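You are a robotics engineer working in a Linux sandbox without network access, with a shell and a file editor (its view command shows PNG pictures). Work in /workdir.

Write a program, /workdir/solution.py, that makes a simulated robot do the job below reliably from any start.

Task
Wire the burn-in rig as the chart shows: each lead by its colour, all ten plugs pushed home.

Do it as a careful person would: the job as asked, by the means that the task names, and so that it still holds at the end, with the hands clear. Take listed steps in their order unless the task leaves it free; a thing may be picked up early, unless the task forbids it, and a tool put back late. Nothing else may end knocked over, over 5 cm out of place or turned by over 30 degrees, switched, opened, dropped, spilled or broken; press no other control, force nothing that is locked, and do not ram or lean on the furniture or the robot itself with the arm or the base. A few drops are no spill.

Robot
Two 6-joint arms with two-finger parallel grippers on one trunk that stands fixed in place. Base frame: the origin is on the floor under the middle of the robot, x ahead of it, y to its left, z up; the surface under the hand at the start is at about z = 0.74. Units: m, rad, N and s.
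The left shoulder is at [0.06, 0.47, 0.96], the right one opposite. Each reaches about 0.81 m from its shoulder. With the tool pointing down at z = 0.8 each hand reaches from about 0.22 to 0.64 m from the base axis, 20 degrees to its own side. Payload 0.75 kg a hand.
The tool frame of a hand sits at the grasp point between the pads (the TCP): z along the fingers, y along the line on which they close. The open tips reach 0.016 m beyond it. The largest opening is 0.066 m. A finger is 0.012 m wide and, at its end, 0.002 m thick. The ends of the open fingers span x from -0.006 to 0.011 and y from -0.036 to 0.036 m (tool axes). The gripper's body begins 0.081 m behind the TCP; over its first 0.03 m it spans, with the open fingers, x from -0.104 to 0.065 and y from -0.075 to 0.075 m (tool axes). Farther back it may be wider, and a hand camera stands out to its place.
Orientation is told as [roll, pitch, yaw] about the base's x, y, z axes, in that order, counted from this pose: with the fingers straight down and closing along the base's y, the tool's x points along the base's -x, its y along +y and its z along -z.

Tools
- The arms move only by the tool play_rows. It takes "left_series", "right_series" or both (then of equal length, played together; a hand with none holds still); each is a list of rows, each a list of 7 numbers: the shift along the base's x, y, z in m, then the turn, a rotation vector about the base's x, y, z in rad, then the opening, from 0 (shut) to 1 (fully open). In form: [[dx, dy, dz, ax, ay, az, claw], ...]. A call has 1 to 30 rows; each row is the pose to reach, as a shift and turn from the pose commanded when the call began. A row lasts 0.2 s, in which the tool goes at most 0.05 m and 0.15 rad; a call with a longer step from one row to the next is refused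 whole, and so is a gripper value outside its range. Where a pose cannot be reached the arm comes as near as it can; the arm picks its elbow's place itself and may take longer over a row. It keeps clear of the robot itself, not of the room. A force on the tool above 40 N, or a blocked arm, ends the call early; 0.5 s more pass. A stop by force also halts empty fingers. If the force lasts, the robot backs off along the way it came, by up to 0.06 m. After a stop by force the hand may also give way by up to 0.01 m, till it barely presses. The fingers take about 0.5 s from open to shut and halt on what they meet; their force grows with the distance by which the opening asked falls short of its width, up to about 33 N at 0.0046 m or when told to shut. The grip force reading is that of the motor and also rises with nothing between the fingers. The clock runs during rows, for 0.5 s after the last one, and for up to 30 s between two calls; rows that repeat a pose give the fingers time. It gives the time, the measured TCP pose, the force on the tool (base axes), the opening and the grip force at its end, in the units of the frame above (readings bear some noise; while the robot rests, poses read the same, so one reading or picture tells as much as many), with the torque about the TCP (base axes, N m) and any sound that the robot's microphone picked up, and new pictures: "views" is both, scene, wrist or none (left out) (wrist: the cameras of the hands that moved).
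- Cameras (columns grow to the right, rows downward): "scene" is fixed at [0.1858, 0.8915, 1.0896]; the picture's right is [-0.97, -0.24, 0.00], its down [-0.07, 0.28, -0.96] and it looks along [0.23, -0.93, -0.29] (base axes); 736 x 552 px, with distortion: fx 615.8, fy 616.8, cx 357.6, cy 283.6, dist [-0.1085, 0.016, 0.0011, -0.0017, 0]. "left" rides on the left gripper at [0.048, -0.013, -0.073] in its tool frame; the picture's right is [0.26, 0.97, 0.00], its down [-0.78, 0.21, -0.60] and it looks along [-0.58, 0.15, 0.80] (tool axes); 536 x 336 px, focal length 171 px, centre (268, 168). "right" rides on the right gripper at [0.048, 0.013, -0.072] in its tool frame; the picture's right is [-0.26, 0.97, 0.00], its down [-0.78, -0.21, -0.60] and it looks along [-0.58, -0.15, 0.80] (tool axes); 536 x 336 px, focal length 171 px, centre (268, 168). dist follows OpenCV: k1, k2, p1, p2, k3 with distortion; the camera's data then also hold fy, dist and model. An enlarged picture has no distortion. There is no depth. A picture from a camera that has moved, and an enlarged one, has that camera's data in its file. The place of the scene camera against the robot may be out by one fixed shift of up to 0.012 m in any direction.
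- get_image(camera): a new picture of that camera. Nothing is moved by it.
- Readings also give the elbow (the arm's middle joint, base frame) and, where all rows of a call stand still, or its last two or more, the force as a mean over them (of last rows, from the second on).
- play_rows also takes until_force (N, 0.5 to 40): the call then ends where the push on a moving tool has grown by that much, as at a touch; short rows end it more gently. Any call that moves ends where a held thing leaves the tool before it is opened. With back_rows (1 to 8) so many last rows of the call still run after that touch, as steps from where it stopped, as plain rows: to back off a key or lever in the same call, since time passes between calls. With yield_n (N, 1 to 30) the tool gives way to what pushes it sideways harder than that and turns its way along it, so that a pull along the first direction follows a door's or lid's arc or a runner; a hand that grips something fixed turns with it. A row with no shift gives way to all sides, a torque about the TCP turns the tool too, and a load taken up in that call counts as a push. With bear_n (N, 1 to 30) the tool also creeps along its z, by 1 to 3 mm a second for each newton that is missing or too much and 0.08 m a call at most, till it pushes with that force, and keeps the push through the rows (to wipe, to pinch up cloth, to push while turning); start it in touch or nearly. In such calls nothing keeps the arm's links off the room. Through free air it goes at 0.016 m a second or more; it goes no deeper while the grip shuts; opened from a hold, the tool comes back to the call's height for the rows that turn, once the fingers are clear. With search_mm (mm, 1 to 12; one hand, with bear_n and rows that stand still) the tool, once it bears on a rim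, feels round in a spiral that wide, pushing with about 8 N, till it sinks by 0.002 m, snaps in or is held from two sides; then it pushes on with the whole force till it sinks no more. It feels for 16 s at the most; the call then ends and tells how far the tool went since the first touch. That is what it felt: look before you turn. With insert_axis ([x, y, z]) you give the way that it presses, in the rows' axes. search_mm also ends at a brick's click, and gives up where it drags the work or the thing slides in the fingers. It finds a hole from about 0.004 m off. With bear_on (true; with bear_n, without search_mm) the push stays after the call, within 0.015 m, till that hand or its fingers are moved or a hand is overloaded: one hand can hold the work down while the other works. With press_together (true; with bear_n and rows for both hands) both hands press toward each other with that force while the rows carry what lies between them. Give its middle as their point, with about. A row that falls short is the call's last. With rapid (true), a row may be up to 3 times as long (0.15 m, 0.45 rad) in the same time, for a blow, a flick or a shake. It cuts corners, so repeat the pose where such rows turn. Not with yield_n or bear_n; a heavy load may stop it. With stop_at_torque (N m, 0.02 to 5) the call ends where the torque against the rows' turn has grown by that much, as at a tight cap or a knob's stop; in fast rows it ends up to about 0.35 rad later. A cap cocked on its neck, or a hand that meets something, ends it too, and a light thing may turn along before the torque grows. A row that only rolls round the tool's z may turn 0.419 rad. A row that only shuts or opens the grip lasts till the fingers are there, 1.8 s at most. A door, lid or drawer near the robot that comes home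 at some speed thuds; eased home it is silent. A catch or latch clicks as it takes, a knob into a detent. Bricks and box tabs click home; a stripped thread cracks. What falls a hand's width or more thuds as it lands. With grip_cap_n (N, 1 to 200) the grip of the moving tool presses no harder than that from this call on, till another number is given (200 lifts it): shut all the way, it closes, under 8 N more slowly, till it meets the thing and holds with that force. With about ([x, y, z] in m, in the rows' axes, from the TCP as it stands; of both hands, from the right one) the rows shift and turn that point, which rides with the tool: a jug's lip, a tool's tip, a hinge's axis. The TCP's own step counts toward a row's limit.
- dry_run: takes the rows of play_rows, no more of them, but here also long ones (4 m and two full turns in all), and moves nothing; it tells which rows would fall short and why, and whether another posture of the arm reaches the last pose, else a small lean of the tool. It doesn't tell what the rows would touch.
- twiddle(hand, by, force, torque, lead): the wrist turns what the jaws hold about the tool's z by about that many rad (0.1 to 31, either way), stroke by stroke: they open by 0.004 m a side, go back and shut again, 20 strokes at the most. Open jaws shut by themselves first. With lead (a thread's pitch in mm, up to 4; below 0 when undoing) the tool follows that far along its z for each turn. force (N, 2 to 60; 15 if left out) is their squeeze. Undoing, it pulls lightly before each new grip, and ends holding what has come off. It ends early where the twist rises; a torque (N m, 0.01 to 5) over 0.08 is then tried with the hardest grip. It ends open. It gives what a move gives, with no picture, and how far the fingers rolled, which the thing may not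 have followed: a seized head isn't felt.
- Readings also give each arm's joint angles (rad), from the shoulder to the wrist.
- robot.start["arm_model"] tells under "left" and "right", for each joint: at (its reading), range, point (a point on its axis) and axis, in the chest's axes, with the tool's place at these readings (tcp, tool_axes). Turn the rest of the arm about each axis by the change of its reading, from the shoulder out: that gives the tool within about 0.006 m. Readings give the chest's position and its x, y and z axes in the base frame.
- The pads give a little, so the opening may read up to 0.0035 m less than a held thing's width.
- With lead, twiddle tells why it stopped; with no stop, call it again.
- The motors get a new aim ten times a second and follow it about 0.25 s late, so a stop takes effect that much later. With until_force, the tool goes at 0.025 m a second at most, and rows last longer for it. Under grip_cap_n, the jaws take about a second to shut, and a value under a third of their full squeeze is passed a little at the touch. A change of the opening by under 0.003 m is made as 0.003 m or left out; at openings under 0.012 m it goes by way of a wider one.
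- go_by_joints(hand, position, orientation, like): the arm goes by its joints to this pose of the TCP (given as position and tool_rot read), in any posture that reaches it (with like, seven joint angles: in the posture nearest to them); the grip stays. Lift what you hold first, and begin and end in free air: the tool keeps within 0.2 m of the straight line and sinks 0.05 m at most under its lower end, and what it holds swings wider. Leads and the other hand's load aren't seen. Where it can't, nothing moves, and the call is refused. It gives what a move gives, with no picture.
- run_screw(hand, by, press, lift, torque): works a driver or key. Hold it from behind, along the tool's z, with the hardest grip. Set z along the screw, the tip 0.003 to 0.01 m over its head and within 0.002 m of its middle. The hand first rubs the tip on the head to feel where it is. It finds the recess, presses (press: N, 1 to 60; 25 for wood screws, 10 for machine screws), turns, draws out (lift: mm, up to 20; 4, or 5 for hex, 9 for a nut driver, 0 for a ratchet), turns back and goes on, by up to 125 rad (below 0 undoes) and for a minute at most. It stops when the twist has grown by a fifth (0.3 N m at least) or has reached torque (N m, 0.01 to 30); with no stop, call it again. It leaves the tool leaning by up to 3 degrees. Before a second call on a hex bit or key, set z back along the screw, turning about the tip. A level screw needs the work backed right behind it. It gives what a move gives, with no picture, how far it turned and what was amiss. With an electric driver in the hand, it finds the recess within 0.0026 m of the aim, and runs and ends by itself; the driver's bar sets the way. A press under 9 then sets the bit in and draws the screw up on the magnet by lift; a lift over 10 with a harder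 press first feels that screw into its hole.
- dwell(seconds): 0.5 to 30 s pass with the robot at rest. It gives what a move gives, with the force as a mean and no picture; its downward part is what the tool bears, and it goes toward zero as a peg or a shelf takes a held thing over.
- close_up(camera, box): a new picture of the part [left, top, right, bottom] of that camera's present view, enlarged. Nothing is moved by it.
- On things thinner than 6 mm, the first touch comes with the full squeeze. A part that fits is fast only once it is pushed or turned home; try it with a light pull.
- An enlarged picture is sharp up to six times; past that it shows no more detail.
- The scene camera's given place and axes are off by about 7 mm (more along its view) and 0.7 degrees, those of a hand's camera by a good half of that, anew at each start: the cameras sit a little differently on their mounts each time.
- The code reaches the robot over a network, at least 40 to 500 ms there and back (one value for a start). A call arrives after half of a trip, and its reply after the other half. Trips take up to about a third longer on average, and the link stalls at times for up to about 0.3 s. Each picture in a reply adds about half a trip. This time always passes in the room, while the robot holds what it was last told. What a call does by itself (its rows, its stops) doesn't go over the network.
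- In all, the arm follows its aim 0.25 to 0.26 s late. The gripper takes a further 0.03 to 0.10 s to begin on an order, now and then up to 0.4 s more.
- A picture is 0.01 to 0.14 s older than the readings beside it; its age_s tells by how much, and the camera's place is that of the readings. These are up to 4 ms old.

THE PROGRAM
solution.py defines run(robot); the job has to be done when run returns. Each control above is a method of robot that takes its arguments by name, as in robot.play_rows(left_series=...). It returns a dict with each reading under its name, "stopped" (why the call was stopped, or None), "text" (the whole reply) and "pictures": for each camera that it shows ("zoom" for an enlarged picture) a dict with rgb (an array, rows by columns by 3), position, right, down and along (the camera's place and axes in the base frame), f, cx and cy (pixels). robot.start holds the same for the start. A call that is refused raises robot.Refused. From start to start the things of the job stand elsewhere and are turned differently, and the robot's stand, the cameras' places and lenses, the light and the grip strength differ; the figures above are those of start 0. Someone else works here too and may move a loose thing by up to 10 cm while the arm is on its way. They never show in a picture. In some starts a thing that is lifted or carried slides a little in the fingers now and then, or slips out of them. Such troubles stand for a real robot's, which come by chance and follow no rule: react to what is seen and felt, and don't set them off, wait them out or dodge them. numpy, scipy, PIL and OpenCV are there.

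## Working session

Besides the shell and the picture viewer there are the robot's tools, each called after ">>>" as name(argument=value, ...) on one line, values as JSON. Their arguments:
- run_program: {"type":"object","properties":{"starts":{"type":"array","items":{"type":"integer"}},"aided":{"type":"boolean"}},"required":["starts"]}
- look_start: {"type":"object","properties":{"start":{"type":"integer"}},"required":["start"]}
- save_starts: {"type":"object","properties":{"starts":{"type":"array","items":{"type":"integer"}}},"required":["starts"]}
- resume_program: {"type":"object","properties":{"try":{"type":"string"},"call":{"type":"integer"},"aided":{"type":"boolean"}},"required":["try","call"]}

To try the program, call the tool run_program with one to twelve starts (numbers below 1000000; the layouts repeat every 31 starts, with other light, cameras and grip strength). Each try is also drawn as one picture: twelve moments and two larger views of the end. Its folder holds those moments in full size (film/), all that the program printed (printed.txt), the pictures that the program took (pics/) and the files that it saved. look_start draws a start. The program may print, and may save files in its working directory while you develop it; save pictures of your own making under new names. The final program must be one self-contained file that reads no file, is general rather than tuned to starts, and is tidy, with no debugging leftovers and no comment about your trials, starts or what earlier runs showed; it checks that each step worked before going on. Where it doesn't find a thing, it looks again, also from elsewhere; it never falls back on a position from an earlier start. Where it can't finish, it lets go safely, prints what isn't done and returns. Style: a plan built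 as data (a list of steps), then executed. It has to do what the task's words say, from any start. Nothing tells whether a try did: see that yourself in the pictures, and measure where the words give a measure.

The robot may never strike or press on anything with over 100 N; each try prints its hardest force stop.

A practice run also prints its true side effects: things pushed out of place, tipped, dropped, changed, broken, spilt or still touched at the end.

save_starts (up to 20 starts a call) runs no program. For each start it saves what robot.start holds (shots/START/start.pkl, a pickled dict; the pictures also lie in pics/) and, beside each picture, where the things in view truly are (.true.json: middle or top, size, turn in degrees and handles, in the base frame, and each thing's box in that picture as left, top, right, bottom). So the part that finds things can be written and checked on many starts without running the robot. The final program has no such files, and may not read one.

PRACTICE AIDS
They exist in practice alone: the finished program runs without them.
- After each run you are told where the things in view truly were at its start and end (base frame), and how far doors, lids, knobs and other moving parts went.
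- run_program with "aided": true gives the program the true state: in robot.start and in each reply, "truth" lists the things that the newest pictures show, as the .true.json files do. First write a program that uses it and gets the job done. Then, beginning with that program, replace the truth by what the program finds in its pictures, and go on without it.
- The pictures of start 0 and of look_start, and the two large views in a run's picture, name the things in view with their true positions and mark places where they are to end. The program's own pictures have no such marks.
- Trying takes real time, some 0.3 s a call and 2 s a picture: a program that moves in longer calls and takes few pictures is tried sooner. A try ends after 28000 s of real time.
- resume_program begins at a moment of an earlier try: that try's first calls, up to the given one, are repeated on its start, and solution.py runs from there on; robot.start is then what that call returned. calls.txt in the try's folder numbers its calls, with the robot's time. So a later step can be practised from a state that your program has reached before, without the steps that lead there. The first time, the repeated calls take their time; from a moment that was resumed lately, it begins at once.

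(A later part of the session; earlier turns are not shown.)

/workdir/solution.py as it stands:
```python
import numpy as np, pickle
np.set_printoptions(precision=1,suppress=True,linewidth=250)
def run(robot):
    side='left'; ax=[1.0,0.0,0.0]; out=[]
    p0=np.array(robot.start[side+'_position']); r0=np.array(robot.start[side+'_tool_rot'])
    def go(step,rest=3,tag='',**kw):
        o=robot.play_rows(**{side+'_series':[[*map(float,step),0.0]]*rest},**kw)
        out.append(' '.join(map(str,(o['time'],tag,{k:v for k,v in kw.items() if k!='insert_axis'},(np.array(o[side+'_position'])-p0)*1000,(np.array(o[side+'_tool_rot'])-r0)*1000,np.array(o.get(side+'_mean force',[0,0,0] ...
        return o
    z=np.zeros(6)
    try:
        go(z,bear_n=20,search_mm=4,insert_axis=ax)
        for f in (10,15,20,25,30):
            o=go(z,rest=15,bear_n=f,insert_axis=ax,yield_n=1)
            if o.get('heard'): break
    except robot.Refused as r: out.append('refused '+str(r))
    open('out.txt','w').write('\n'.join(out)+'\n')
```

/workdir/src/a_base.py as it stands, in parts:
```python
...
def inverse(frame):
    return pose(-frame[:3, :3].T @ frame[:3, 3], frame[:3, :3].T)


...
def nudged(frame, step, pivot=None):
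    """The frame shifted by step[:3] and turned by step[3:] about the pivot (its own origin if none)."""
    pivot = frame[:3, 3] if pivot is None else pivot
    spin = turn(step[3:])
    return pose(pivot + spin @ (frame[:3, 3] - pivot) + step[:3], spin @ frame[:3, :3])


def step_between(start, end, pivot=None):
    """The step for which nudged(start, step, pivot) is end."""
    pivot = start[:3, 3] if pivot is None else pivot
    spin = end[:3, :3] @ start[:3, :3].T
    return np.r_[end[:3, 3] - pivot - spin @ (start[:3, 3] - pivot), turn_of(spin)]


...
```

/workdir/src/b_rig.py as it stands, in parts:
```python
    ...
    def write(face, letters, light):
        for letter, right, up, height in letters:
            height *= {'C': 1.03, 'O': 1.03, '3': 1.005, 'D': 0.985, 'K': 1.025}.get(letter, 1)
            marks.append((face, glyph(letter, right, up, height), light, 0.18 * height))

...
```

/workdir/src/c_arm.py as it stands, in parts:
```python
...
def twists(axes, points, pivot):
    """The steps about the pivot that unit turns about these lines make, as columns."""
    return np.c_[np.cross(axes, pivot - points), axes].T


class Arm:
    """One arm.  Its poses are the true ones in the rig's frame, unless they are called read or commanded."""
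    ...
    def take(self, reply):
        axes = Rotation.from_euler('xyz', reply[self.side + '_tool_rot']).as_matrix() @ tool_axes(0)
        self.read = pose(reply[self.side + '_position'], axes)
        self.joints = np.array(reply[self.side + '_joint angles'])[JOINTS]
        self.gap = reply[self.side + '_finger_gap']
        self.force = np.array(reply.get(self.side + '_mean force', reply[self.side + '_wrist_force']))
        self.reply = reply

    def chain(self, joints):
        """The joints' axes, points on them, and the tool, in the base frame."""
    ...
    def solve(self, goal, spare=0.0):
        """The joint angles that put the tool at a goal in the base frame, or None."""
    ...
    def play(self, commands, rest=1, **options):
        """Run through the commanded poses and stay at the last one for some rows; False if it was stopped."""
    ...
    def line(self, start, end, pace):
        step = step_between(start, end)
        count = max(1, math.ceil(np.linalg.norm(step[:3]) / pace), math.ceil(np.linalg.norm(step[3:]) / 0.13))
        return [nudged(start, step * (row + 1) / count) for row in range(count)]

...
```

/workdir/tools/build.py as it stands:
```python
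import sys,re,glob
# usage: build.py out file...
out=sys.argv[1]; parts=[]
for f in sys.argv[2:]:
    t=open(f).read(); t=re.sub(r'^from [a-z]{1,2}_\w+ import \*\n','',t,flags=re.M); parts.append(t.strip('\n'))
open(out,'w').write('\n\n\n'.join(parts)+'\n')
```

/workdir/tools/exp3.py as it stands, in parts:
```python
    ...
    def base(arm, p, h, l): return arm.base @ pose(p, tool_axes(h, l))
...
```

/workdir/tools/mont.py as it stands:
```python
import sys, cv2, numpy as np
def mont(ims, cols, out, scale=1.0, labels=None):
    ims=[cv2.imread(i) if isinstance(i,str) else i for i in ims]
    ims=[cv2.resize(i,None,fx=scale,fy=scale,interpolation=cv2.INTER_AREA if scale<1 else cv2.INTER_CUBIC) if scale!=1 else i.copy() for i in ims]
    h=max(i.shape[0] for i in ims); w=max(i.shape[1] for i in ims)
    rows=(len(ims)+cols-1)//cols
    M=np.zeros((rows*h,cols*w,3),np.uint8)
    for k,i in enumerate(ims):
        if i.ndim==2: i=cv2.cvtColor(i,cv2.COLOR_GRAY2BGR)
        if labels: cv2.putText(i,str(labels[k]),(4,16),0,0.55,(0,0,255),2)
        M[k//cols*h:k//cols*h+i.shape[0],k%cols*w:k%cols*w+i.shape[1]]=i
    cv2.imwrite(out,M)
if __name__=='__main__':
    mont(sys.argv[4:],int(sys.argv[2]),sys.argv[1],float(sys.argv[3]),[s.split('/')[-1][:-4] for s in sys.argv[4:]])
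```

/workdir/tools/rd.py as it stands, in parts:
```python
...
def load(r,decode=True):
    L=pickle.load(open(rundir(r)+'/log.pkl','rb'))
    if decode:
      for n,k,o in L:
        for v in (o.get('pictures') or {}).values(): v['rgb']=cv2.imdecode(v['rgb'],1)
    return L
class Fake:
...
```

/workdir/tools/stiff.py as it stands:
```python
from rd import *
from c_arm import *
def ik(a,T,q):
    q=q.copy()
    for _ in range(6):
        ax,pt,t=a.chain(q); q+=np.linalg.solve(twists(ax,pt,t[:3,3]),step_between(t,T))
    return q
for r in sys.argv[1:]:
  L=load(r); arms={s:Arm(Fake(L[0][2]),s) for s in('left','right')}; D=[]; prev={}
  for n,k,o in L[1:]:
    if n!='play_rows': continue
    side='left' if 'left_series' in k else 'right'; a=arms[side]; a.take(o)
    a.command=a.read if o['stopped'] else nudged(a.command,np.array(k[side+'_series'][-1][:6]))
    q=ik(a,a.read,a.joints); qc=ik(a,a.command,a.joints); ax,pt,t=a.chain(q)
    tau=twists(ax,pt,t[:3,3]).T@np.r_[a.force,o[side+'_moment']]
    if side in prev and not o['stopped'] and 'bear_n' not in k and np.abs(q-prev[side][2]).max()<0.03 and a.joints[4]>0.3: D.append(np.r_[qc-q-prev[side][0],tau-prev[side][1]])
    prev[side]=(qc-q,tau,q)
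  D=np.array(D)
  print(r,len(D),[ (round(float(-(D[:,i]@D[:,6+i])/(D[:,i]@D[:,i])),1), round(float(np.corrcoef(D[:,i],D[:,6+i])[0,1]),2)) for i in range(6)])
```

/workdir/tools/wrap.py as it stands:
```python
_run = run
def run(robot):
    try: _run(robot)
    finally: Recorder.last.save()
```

>>> resume_program(try="015_start2", call=670)

```text
start 2: the program ran to its end; ended at 1335 s after 6 calls; force stops 11, the hardest at 43 N; side effects: burn green lead a is still touched; picture: runs/016_start2/film.png
truly, at the start (base frame, m): red lead middle [0.317, 0.114, 0.743]; red plug middle [0.334, 0.385, 0.746], turned -4.0 degrees; red plug middle [0.273, -0.151, 0.748], turned 158.0 degrees; yellow lead middle [0.419, 0.092, 0.743]; yellow plug middle [0.404, 0.323, 0.746], turned 4.0 degrees; yellow plug middle [0.427, -0.139, 0.746], turned -179.0 degrees; green lead middle [0.259, -0.135, 0.743]; green plug middle [0.251, 0.136, 0.746], turned 2.0 degrees; green plug middle [0.266, -0.407, 0.746], turned -178.0 degrees; blue lead middle [0.446, -0.159, 0.743]; blue plug middle [0.448, 0.113, 0.746], turned 0.0 degrees; blue plug middle [0.444, -0.43, 0.746], turned 180.0 degrees; white lead middle [0.293, -0.042, 0.742]; white plug middle [0.238, 0.311, 0.746], turned 9.0 degrees; white plug middle [0.348, -0.394, 0.746], turned -171.0 degrees
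truly, at the end (base frame, m): red lead middle [0.32, 0.141, 0.753]; red plug middle [0.443, 0.285, 0.769], turned -90.0 degrees; red plug middle [0.443, 0.0, 0.77], turned -88.0 degrees; yellow lead middle [0.326, 0.146, 0.757]; yellow plug middle [0.443, 0.175, 0.77], turned -91.0 degrees; yellow plug middle [0.443, 0.084, 0.77], turned -89.0 degrees; green lead middle [0.302, -0.109, 0.753]; green plug middle [0.439, -0.041, 0.771], turned -93.0 degrees; green plug middle [0.443, -0.175, 0.77], turned -89.0 degrees; blue lead middle [0.332, -0.129, 0.751]; blue plug middle [0.443, 0.042, 0.77], turned -90.0 degrees; blue plug middle [0.443, -0.286, 0.77], turned -87.0 degrees; white lead middle [0.289, 0.003, 0.745]; white plug middle [0.236, 0.317, 0.746], turned 7.0 degrees; white plug middle [0.444, -0.084, 0.77], turned -89.0 degrees; wiring chart middle [0.797, 0.074, 0.873], turned -92.0 degrees
```

```bash
cd /workdir; cat runs/016_*/out.txt
```

```text
1322.8  {'bear_n': 20, 'search_mm': 4} [8.  1.1 0.1] [ 21.  37. -72.] [-13.1   7.6   2.9] [-11.   -6.    0.6] [18. 10. 18.]  
1326.4  {'bear_n': 10, 'yield_n': 1} [8.1 1.2 0.2] [ 25.  41. -77.] [-16.1   4.6   1.6] [-15.1   1.2   0. ] [17. 11.  9.]  
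1330.1  {'bear_n': 15, 'yield_n': 1} [8.5 1.4 0.2] [ 21.  48. -83.] [-19.    6.    3.1] [-15.2  -4.1   2.9] [22. 22. 28.]  
1331.6  {'bear_n': 20, 'yield_n': 1} [8.7 1.3 0.4] [ 32.  55. -85.] [-23.2  10.9   3.9] [ 0.4 -2.   0.7] [-8.  4. -2.]  d): the force on the tool passed its limit a
1333.2  {'bear_n': 25, 'yield_n': 1} [9.4 1.3 0.3] [ 58.  79. -99.] [-11.4  14.5   5.6] [ 0.  -0.1  0.8] [-9.  4. -5.]  d): the force on the tool passed its limit a
1334.9  {'bear_n': 30, 'yield_n': 1} [10.   1.   0.4] [  81.  101. -101.] [-12.6  16.4   5.6] [-0.6 -0.4  0.9] [-6. -1.  0.]  d): the force on the tool passed its limit a
```

```bash
cd /workdir && cat > tools/mkexp.py <<'EOF'
# usage: mkexp.py run:start call side body.py  -> solution.py that resumes with an Arm
from rd import *
from c_arm import *
import subprocess
r,call,side,body=sys.argv[1:5]; call=int(call); L=load(r,False); st=dict(L[0][2]); st['pictures']={k:dict(v,rgb=cv2.imdecode(v['rgb'],1)) for k,v in st['pictures'].items()}
a=Arm(Fake(st),side)
for n,k,o in L[1:call+1]:
    if n=='play_rows' and side+'_series' in k:
        a.take(o); a.command=a.read if o['stopped'] else nudged(a.command,np.array(k[side+'_series'][-1][:6]))
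    if 'state' in o and k['camera']==side: state=o['state']
print('cmd-read',step_between(a.read,a.command)*1000)
head=f'''
from numpy import array, float32
def make(robot):
    class R: pass
    r=R(); r.start=dict(robot.start, arm_model={st['arm_model']!r}); r.start['chest position']={list(st['chest position'])!r}
    r.start['pictures']={{'{side}':dict(rgb=np.zeros((336,536,3)),f=171,cx=268,cy=168,position=[0,0,0],right=[1,0,0],down=[0,1,0],along=[0,0,1])}}
    a=Arm(r,'{side}'); a.robot=robot; a.command=nudged(a.read,np.array({list(map(float,step_between(a.read,a.command)))})); a.opening=0
    a.base=np.array({state['base'].tolist()})
    return a
'''
open('/tmp/head.py','w').write(head)
subprocess.run(['python','/workdir/tools/build.py','/workdir/solution.py']+sorted(glob.glob('/workdir/src/[a-c]_*.py'))+['/tmp/head.py',body])
EOF
cat > tools/exp6.py <<'EOF'
np.set_printoptions(precision=1,suppress=True,linewidth=250)
K=np.array([43,265,227,10.4,37,10.4])
def run(robot):
    a=make(robot); out=[]; p0=a.read; ax=a.base[0,:3]
    def note(tag): o=a.reply; out.append(' '.join(map(str,(o['time'],tag,step_between(p0,a.read)*1000,'cmd',step_between(a.read,a.command)*1000,'F',a.force,np.array(o[a.side+'_moment'])*100,o.get('heard',''),str(o['stopped'])[26:70]))))
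    axes,points,tool=a.chain(a.joints); J=twists(axes,points,tool[:3,3]); q0=a.joints; c0=a.command
    dq0=np.linalg.solve(J,np.r_[ax*0.005,0,0,0])
    for f in (0,3,6,9,12,15,18,22,26,30):
        dq=dq0+J.T@np.r_[ax*f,0,0,0]/K
        goal=a.chain(q0+dq)[2]@inverse(tool)@c0
        ok=a.play(a.line(a.command,goal,0.005),rest=3); note(f)
        if not ok or a.reply.get('heard'): break
    open('out.txt','w').write('\n'.join(out)+'\n')
EOF
cd tools && python mkexp.py 15:2 670 left exp6.py
```

```text
cmd-read [  4.46   3.35   4.19  -5.94 -29.43   9.47]
```

>>> resume_program(try="015_start2", call=670)

```text
start 2: the program ran to its end; ended at 1316 s after 5 calls; force stops 0; side effects: burn green lead a is still touched; picture: runs/017_start2/film.png
truly, at the start (base frame, m): red lead middle [0.317, 0.114, 0.743]; red plug middle [0.334, 0.385, 0.746], turned -4.0 degrees; red plug middle [0.273, -0.151, 0.748], turned 158.0 degrees; yellow lead middle [0.419, 0.092, 0.743]; yellow plug middle [0.404, 0.323, 0.746], turned 4.0 degrees; yellow plug middle [0.427, -0.139, 0.746], turned -179.0 degrees; green lead middle [0.259, -0.135, 0.743]; green plug middle [0.251, 0.136, 0.746], turned 2.0 degrees; green plug middle [0.266, -0.407, 0.746], turned -178.0 degrees; blue lead middle [0.446, -0.159, 0.743]; blue plug middle [0.448, 0.113, 0.746], turned 0.0 degrees; blue plug middle [0.444, -0.43, 0.746], turned 180.0 degrees; white lead middle [0.293, -0.042, 0.742]; white plug middle [0.238, 0.311, 0.746], turned 9.0 degrees; white plug middle [0.348, -0.394, 0.746], turned -171.0 degrees
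truly, at the end (base frame, m): red lead middle [0.32, 0.141, 0.753]; red plug middle [0.443, 0.285, 0.769], turned -90.0 degrees; red plug middle [0.443, 0.0, 0.77], turned -88.0 degrees; yellow lead middle [0.326, 0.146, 0.757]; yellow plug middle [0.443, 0.175, 0.77], turned -91.0 degrees; yellow plug middle [0.443, 0.084, 0.77], turned -89.0 degrees; green lead middle [0.301, -0.11, 0.752]; green plug middle [0.439, -0.041, 0.769], turned -91.0 degrees; green plug middle [0.443, -0.175, 0.77], turned -89.0 degrees; blue lead middle [0.332, -0.129, 0.751]; blue plug middle [0.443, 0.042, 0.77], turned -90.0 degrees; blue plug middle [0.443, -0.286, 0.77], turned -87.0 degrees; white lead middle [0.289, 0.003, 0.745]; white plug middle [0.236, 0.317, 0.746], turned 7.0 degrees; white plug middle [0.444, -0.084, 0.77], turned -89.0 degrees; wiring chart middle [0.797, 0.074, 0.873], turned -92.0 degrees
```

```bash
cd /workdir; cat runs/017_*/out.txt
```

```text
1306.6 0 [ 3.5 -1.1 -0.7  1.5 -0.  -2.7] cmd [  6.    4.5   4.9  -7.5 -29.4  12.1] F [-6.5 10.7  3. ] [-5. -9. -2.]  
1309.1 3 [  4.9  -0.3  -0.8  13.6  -8.2 -11.4] cmd [ 27.6  17.4  10.2  -7.4 -53.   41.9] F [-10.1   7.3   1.3] [-9. 15.  4.]  
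1311.6 6 [  6.3   0.2  -1.   23.9 -19.6 -18.3] cmd [ 48.6  31.4  15.7  -4.7 -73.4  69.6] F [-16.7   7.3   1.5] [-11.  25.  10.]  
1314.1 9 [  7.1   0.   -1.3  32.2 -36.  -25.2] cmd [ 69.5  47.   21.4   0.6 -88.4  97.5] F [-20.7  -0.5  -0.2] [-10.  46.  18.]  
1315.5 12 [  7.   -0.1  -1.4  37.3 -37.3 -27.6] cmd [0. 0. 0. 0. 0. 0.] F [-2.1  6.4  0.8] [-13.  -6.  -3.]  d): the arm was blocked; the commanded pose 
```

```bash
cd /workdir/tools && cat > ins3.py <<'EOF'
from ins import *
for s,who in (('1','blue SOURCE 2'),('7','green SOURCE 4'),('0','blue SOURCE 2')):
    print(s,who)
    for x in [x for x in R if x['s']==s and x['who']==who][:11]:
        print('  ',x['side'],x['lean'][2:],x['b'][:3],[p[3] for p in x['probe']],[re.search(r'\[(.*?)\]',p[5])[1]+(' STOP' if p[4] else ' sank' if 'sank' in p[5] else '') for p in x['press']])
EOF
python ins3.py 15 | sed 's/array//g'; grep -E "PROBE" ../runs/015_start1/trace.txt | sed -n '10,12p;40p' | cut -c1-40
```

```text
1 blue SOURCE 2
   left ('14.00', '0.45') [-9.1 -0.6  0.5] [([ -4.5,  -0.1,   0.1,  20.6,   5.2, -21.6])] ['-13.7 6. 3.4', '-14. 3.4 2.2']
   left ('14.00', '0.45') [-9.9 -0.1 -0.2] [([ -3.8,  -0.4,  -0.1,  12.6, -12.1,  17.2])] ['-14.1 6.7 2.9', '-14.5 4.8 1.4']
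   left ('14.00', '0.45') [-10.7  -0.7  -0.1] [([ -5.6,  -0.6,  -0.5,  11.5, -45.6,  37. ])] ['-13.1 6.1 3.8']
   left ('14.00', '0.45') [-10.7  -0.6  -0.9] [([-4.8, -0.4,  0.1, 23. ,  7.2,  6.9])] ['-13.7 7.1 2.7', '-13.7 6.4 2.5']
   left ('14.00', '0.45') [-9.6  1.6 -0.6] [([-5.1, -0.3,  0.2, 16.6, 13.7, -7.8])] ['-13.5 6.5 1.8']
   left ('14.00', '0.45') [-10.7   0.    0. ] [([ -6.2,  -0.6,  -0.3,  33.9, -34.2,  29.2])] ['-13. 6.2 2.7']
   left ('14.00', '0.45') [-11.   -0.6  -0.3] [([ -4.6,   0.2,   0.2,  23.6,  20.3, -52.6])] ['-12.8 5. 1.5', '-14.2 2. -1.6']
   left ('14.00', '0.45') [-10.7  -0.7   0.1] [([ -7.6,  -1.4,  -0.9,   6.9, -48. ,  65.2])] ['-11.7 6.6 2.9']
   left ('14.00', '0.45') [-10.5  -0.3  -0.1] [([ -4.9,  -0. ,   0.3,  27.7,  47.2, -31. ])] ['-12.9 5.1 1.1']
   left ('14.00', '0.45') [-10.5  -0.8  -0.3] [([ -10.7,   -6.2,   -2.7,    7.8,  -38.2, -111.4])] ['-10.7 1.1 -1.4']
   left ('14.00', '0.45') [-10.8   1.4  -0.5] [([ -8.2,  -0.9,  -0.8,  16.3, -22. ,   8.3])] ['-11.4 6.7 3.2']
7 green SOURCE 4
   left ('14.00', '0.55') [-11.3   2.3  -2.5] [([ -5.4,  -0.4,  -0.4,   8.2, -40.1, -35. ])] ['-13.4 8.1 3.8', '-15.4 6.2 0.6']
   left ('14.00', '0.55') [-11.3  -0.7   0.9] [([ -4. ,   0.2,   0. ,   8.4,  22.7, -57.2])] ['-13.7 7.5 1.3', '-14.7 4.3 0.1']
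   left ('14.00', '0.55') [-9.5 -2.7  0.7] [([ -8.8, -10.6,   1.2,   0.3, -58.7, -12.3])] ['-11.2 1.1 2.5']
   left ('14.00', '0.55') [-10.9   0.2  -0.4] [([ -7.5, -13.5,  -6.6,   2. ,  13.8, -53.3])] ['-12.4 3.1 -0.1']
   left ('14.00', '0.55') [-11.1  -1.2  -0.2] [([ -7. ,  -4.5,   0.1,   5.5, -34.1, -83. ])] ['-11.5 1.8 3.7']
   left ('14.00', '0.55') [-10.6   2.3   0. ] [([ -5.9,  -0.2,   0.4,  43.5,  50.2, -37.5])] ['-12.8 8.9 3.9 STOP']
   left ('14.00', '0.55') [-10.8  -0.7   0.3] [([ -4.1,   0.2,  -0. ,  -1.5,  19.9, -57.9])] ['-13.2 7. 4.5', '-14.1 4.6 4.4']
   left ('14.00', '0.55') [-11.4   3.3  -2.9] [([  -8. ,   -4.5,    2.9,  -34.8,  273.7, -129. ])] ['-12.1 1.1 -0.4']
   left ('14.00', '0.55') [-11.1   0.2  -0.6] [([ -7.3,  -5.8,  -2.4,  36.1, -25.4, -50.5])] ['-10.9 1.5 4.7']
   left ('14.00', '0.55') [-10.1  -0.2   0.1] [([ -6.8,  -0.4,   0.6,  59.6,  90.9, -46. ])] ['-12.7 7.4 0.9']
   left ('14.00', '0.55') [-10.8   0.7  -1.1] [([ -5.2,  -0.1,   0. ,  14.9,  21.6, -57.9])] ['-11.9 5.2 1.4', '-12.4 2.4 1.2']
0 blue SOURCE 2
   left ('14.00', '0.27') [-10.3  -0.1   0.1] [([ -3.4,  -0.2,   0.3,  28.9,  12.7, -16.9])] ['-15.2 8.3 4.6 STOP', '-15.9 10.4 1.7 STOP']
   left ('14.00', '0.27') [-9.9 -0.5 -0.5] [([ -4.7,  -0.1,   0.4,  28.2,  26.5, -35.3])] ['-15.7 9.5 2.7 STOP', '-15.8 7.9 1.4 STOP']
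   left ('14.00', '0.27') [-10.2   0.2  -0.1] [([ -5.4,  -0.2,   0.6,  31.4,  57.3, -22. ])] ['-14.2 9.2 5.1 STOP']
   left ('14.00', '0.45') [-9.5 -1.   0.8] [([ -4. ,  -0. ,   0.5,  18.2,  40.7, -45.9])] ['-13.7 5.2 2.7', '-15.3 2.8 -1.8']
   left ('14.00', '0.45') [-9.4 -0.9  0.9] [([ -4.7,  -0.6,  -0. ,  16.2, -13.8,  25.1])] ['-13.4 5.5 3.4', '-14.3 5.8 2.5']
   left ('14.00', '0.45') [-9.9  0.3  0.2] [([ -4.4,  -0.1,  -0. ,  12.2, -23.4, -30.7])] ['-14.3 6.7 3.8', '-15.2 3. -0.3']
   left ('14.00', '0.45') [-10.6  -0.2   0.3] [([-3.6, -0.3,  0.4, 28.8, 21.5, -8.4])] ['-15.1 6.7 3.8 sank', '-15. 8.5 1.1']
   left ('14.00', '0.45') [-10.9   0.1  -0.2] [([  -4.3,   -0.7,   -0.7,   -1.1, -130.5,   16.1])] ['-14. 5.9 3.2', '-14.1 5.9 2.9']
   left ('14.00', '0.45') [-10.1  -1.1   0. ] [([ -4.1,  -0.4,   0.4,  17. ,  21.7, -18.4])] ['-14.4 6. 4.6', '-15. 4.1 2.9']
   left ('14.00', '0.45') [-9.9  0.3 -0.5] [([ -5.2,  -0.5,   0.1,  32. , -24. ,   3.1])] ['-14.4 6.3 3.2']
   left ('14.00', '0.45') [-10.3  -0.1  -0.4] [([ -5.6,  -0.4,  -0.3,  33.6, -66.8, -15.4])] ['-15.4 7.2 4. ']
 844 #413 PROBE out 0.74 flex [-0.4 0.1 
 879 #431 PROBE out 0.78 flex [-0.5 0.1 
 916 #450 PROBE out 0.82 flex [-0.2 -0.4
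2404 #1175 PROBE in2 0.49 flex [-0.1 -0.
```

```bash
cd /workdir && cat > tools/exp7.py <<'EOF'
import pickle
K=np.array([80,400,300,15,60,15])
def run(robot):
    a=make(robot); out=[]; p0=a.read; ax=a.base[0,:3]
    axes,points,tool=a.chain(a.joints); J=twists(axes,points,tool[:3,3]); q0=a.joints; c0=a.command
    dq0=np.linalg.solve(J,np.r_[ax*0.007,0,0,0])+J.T@np.r_[ax*6,0,0,0]/K
    rng=np.random.default_rng(0); size=np.array([0.03,0.008,0.008,0.03,0.025,0.03])
    for i in range(40):
        dq=dq0+size*rng.uniform(-1,1,6)*(i>0)
        goal=a.chain(q0+dq)[2]@inverse(tool)@c0
        ok=a.play(a.line(a.command,goal,0.008),rest=5)
        out.append((a.command,a.read,a.joints,a.force,a.reply[a.side+'_moment'],a.reply[a.side+'_wrist_force'],a.reply['stopped']))
    pickle.dump(out,open('log.pkl','wb'))
EOF
cd tools && python mkexp.py 15:2 670 left exp7.py
cat > stiff3.py <<'EOF'
from rd import *
from c_arm import *
from stiff import ik
st=pickle.load(open('/workdir/shots/2/start.pkl','rb')); a=Arm(Fake(st),'left')
L=pickle.load(open(glob.glob('/workdir/runs/018_*')[0]+'/log.pkl','rb')); D=[]
for c,r,j,F,M,F2,stop in L:
    q=ik(a,r,j); qc=ik(a,c,j); ax,pt,t=a.chain(q); J=twists(ax,pt,t[:3,3]); D.append(np.r_[qc-q,J.T@np.r_[F,M],F,M,q])
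D=np.array(D); A=np.c_[D[:,:6],np.ones(len(D))]
print(D[:,:6].std(0)*1000,D[:,-6:].std(0)*1000,[l[-1] for l in L if l[-1]])
B=np.linalg.lstsq(A,D[:,6:18],rcond=None)[0]; print(-B.T); print((A@B-D[:,6:18]).std(0)); print(np.linalg.inv(J.T))
EOF
```

```text
cmd-read [  4.46   3.35   4.19  -5.94 -29.43   9.47]
```

>>> resume_program(try="015_start2", call=670)

```text
start 2: the program ran to its end; ended at 1394 s after 40 calls; force stops 0; side effects: burn green lead a is still touched; picture: runs/018_start2/film.png
truly, at the start (base frame, m): red lead middle [0.317, 0.114, 0.743]; red plug middle [0.334, 0.385, 0.746], turned -4.0 degrees; red plug middle [0.273, -0.151, 0.748], turned 158.0 degrees; yellow lead middle [0.419, 0.092, 0.743]; yellow plug middle [0.404, 0.323, 0.746], turned 4.0 degrees; yellow plug middle [0.427, -0.139, 0.746], turned -179.0 degrees; green lead middle [0.259, -0.135, 0.743]; green plug middle [0.251, 0.136, 0.746], turned 2.0 degrees; green plug middle [0.266, -0.407, 0.746], turned -178.0 degrees; blue lead middle [0.446, -0.159, 0.743]; blue plug middle [0.448, 0.113, 0.746], turned 0.0 degrees; blue plug middle [0.444, -0.43, 0.746], turned 180.0 degrees; white lead middle [0.293, -0.042, 0.742]; white plug middle [0.238, 0.311, 0.746], turned 9.0 degrees; white plug middle [0.348, -0.394, 0.746], turned -171.0 degrees
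truly, at the end (base frame, m): red lead middle [0.32, 0.141, 0.753]; red plug middle [0.443, 0.285, 0.769], turned -90.0 degrees; red plug middle [0.443, 0.0, 0.77], turned -88.0 degrees; yellow lead middle [0.326, 0.146, 0.757]; yellow plug middle [0.443, 0.175, 0.77], turned -91.0 degrees; yellow plug middle [0.443, 0.084, 0.77], turned -89.0 degrees; green lead middle [0.302, -0.111, 0.752]; green plug middle [0.439, -0.042, 0.769], turned -89.0 degrees; green plug middle [0.443, -0.175, 0.77], turned -89.0 degrees; blue lead middle [0.332, -0.129, 0.751]; blue plug middle [0.443, 0.042, 0.77], turned -90.0 degrees; blue plug middle [0.443, -0.286, 0.77], turned -87.0 degrees; white lead middle [0.289, 0.003, 0.745]; white plug middle [0.236, 0.317, 0.746], turned 7.0 degrees; white plug middle [0.444, -0.084, 0.77], turned -89.0 degrees; wiring chart middle [0.797, 0.074, 0.873], turned -92.0 degrees
```

```bash
cd /workdir/tools; python stiff3.py
```

```text
[17.47  4.84  5.43 10.88 10.82  6.81] [ 2.3   2.05  4.7  10.75  4.85 16.51] []
[[  74.11  -17.1   -48.37    7.96   25.64   25.32    0.68]
 [ -36.47  136.61  106.02   85.48  -89.5   -13.89    2.59]
 [ -20.07   40.45  139.75   69.8    -5.42  -36.95   -0.23]
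 [   4.77   12.63   23.65   36.64   -6.02    9.2     0.3 ]
 [  -9.29  -28.82   89.66   19.66   46.95  -33.26   -1.69]
 [  -1.14   -2.55   -3.16    7.53    1.95   12.7    -0.2 ]
 [-103.52  141.73 -212.78 -106.7  -189.92   41.42    5.1 ]
 [ -55.54 -144.97  425.18  124.47  166.26 -144.65   -8.3 ]
 [  57.63 -270.34  -26.66  -99.54  218.36  -34.65   -6.65]
 [   1.83    1.16    5.1   -10.42    9.41  -11.3     0.04]
 [  -2.1     0.77   -0.39   10.68   -5.73    2.69    0.28]
 [   0.08   -2.38    0.15    0.91   10.74    7.     -0.23]]
[0.62 0.58 0.79 0.11 0.6  0.06 1.36 3.39 0.84 0.12 0.06 0.07]
[[-1.58  2.05 -4.23  1.1   0.52 -3.08]
 [-0.75 -4.35  8.95 -2.09 -3.76  3.28]
 [-0.   -1.98  0.46  0.7   1.08 -1.27]
 [ 0.11  0.66 -1.36  0.27  1.33 -1.12]
 [-0.24  0.05 -0.58  1.45  0.28 -1.29]
 [ 0.1   0.56 -1.16  0.21  1.14  0.37]]
```

```bash
cd /workdir && ls && wc -l src/*.py && cat dev.sh && ls runs | tail -30
```

```text
cache
dev.sh
pics
runs
shots
solution.py
src
start0
tools
v
  177 src/a_base.py
  205 src/b_rig.py
  234 src/c_arm.py
   61 src/d_hand.py
  111 src/e_plug.py
  127 src/f_find.py
   79 src/fb_chart.py
  156 src/g_plan.py
  417 src/h_job.py
   59 src/z_run.py
 1626 total
cd /workdir && python tools/build.py solution.py src/[a-y]*.py tools/rec.py src/z_run.py tools/wrap.py && python -c "import solution"
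010_start5
010_start7
010_start8
010_start9
011_start15
012_start15
013_start15
014_start0
014_start13
014_start17
014_start22
014_start26
014_start29
014_start4
014_start9
015_start0
015_start1
015_start15
015_start2
015_start21
015_start26
015_start27
015_start30
015_start4
015_start7
015_start8
015_start9
016_start2
017_start2
018_start2
```

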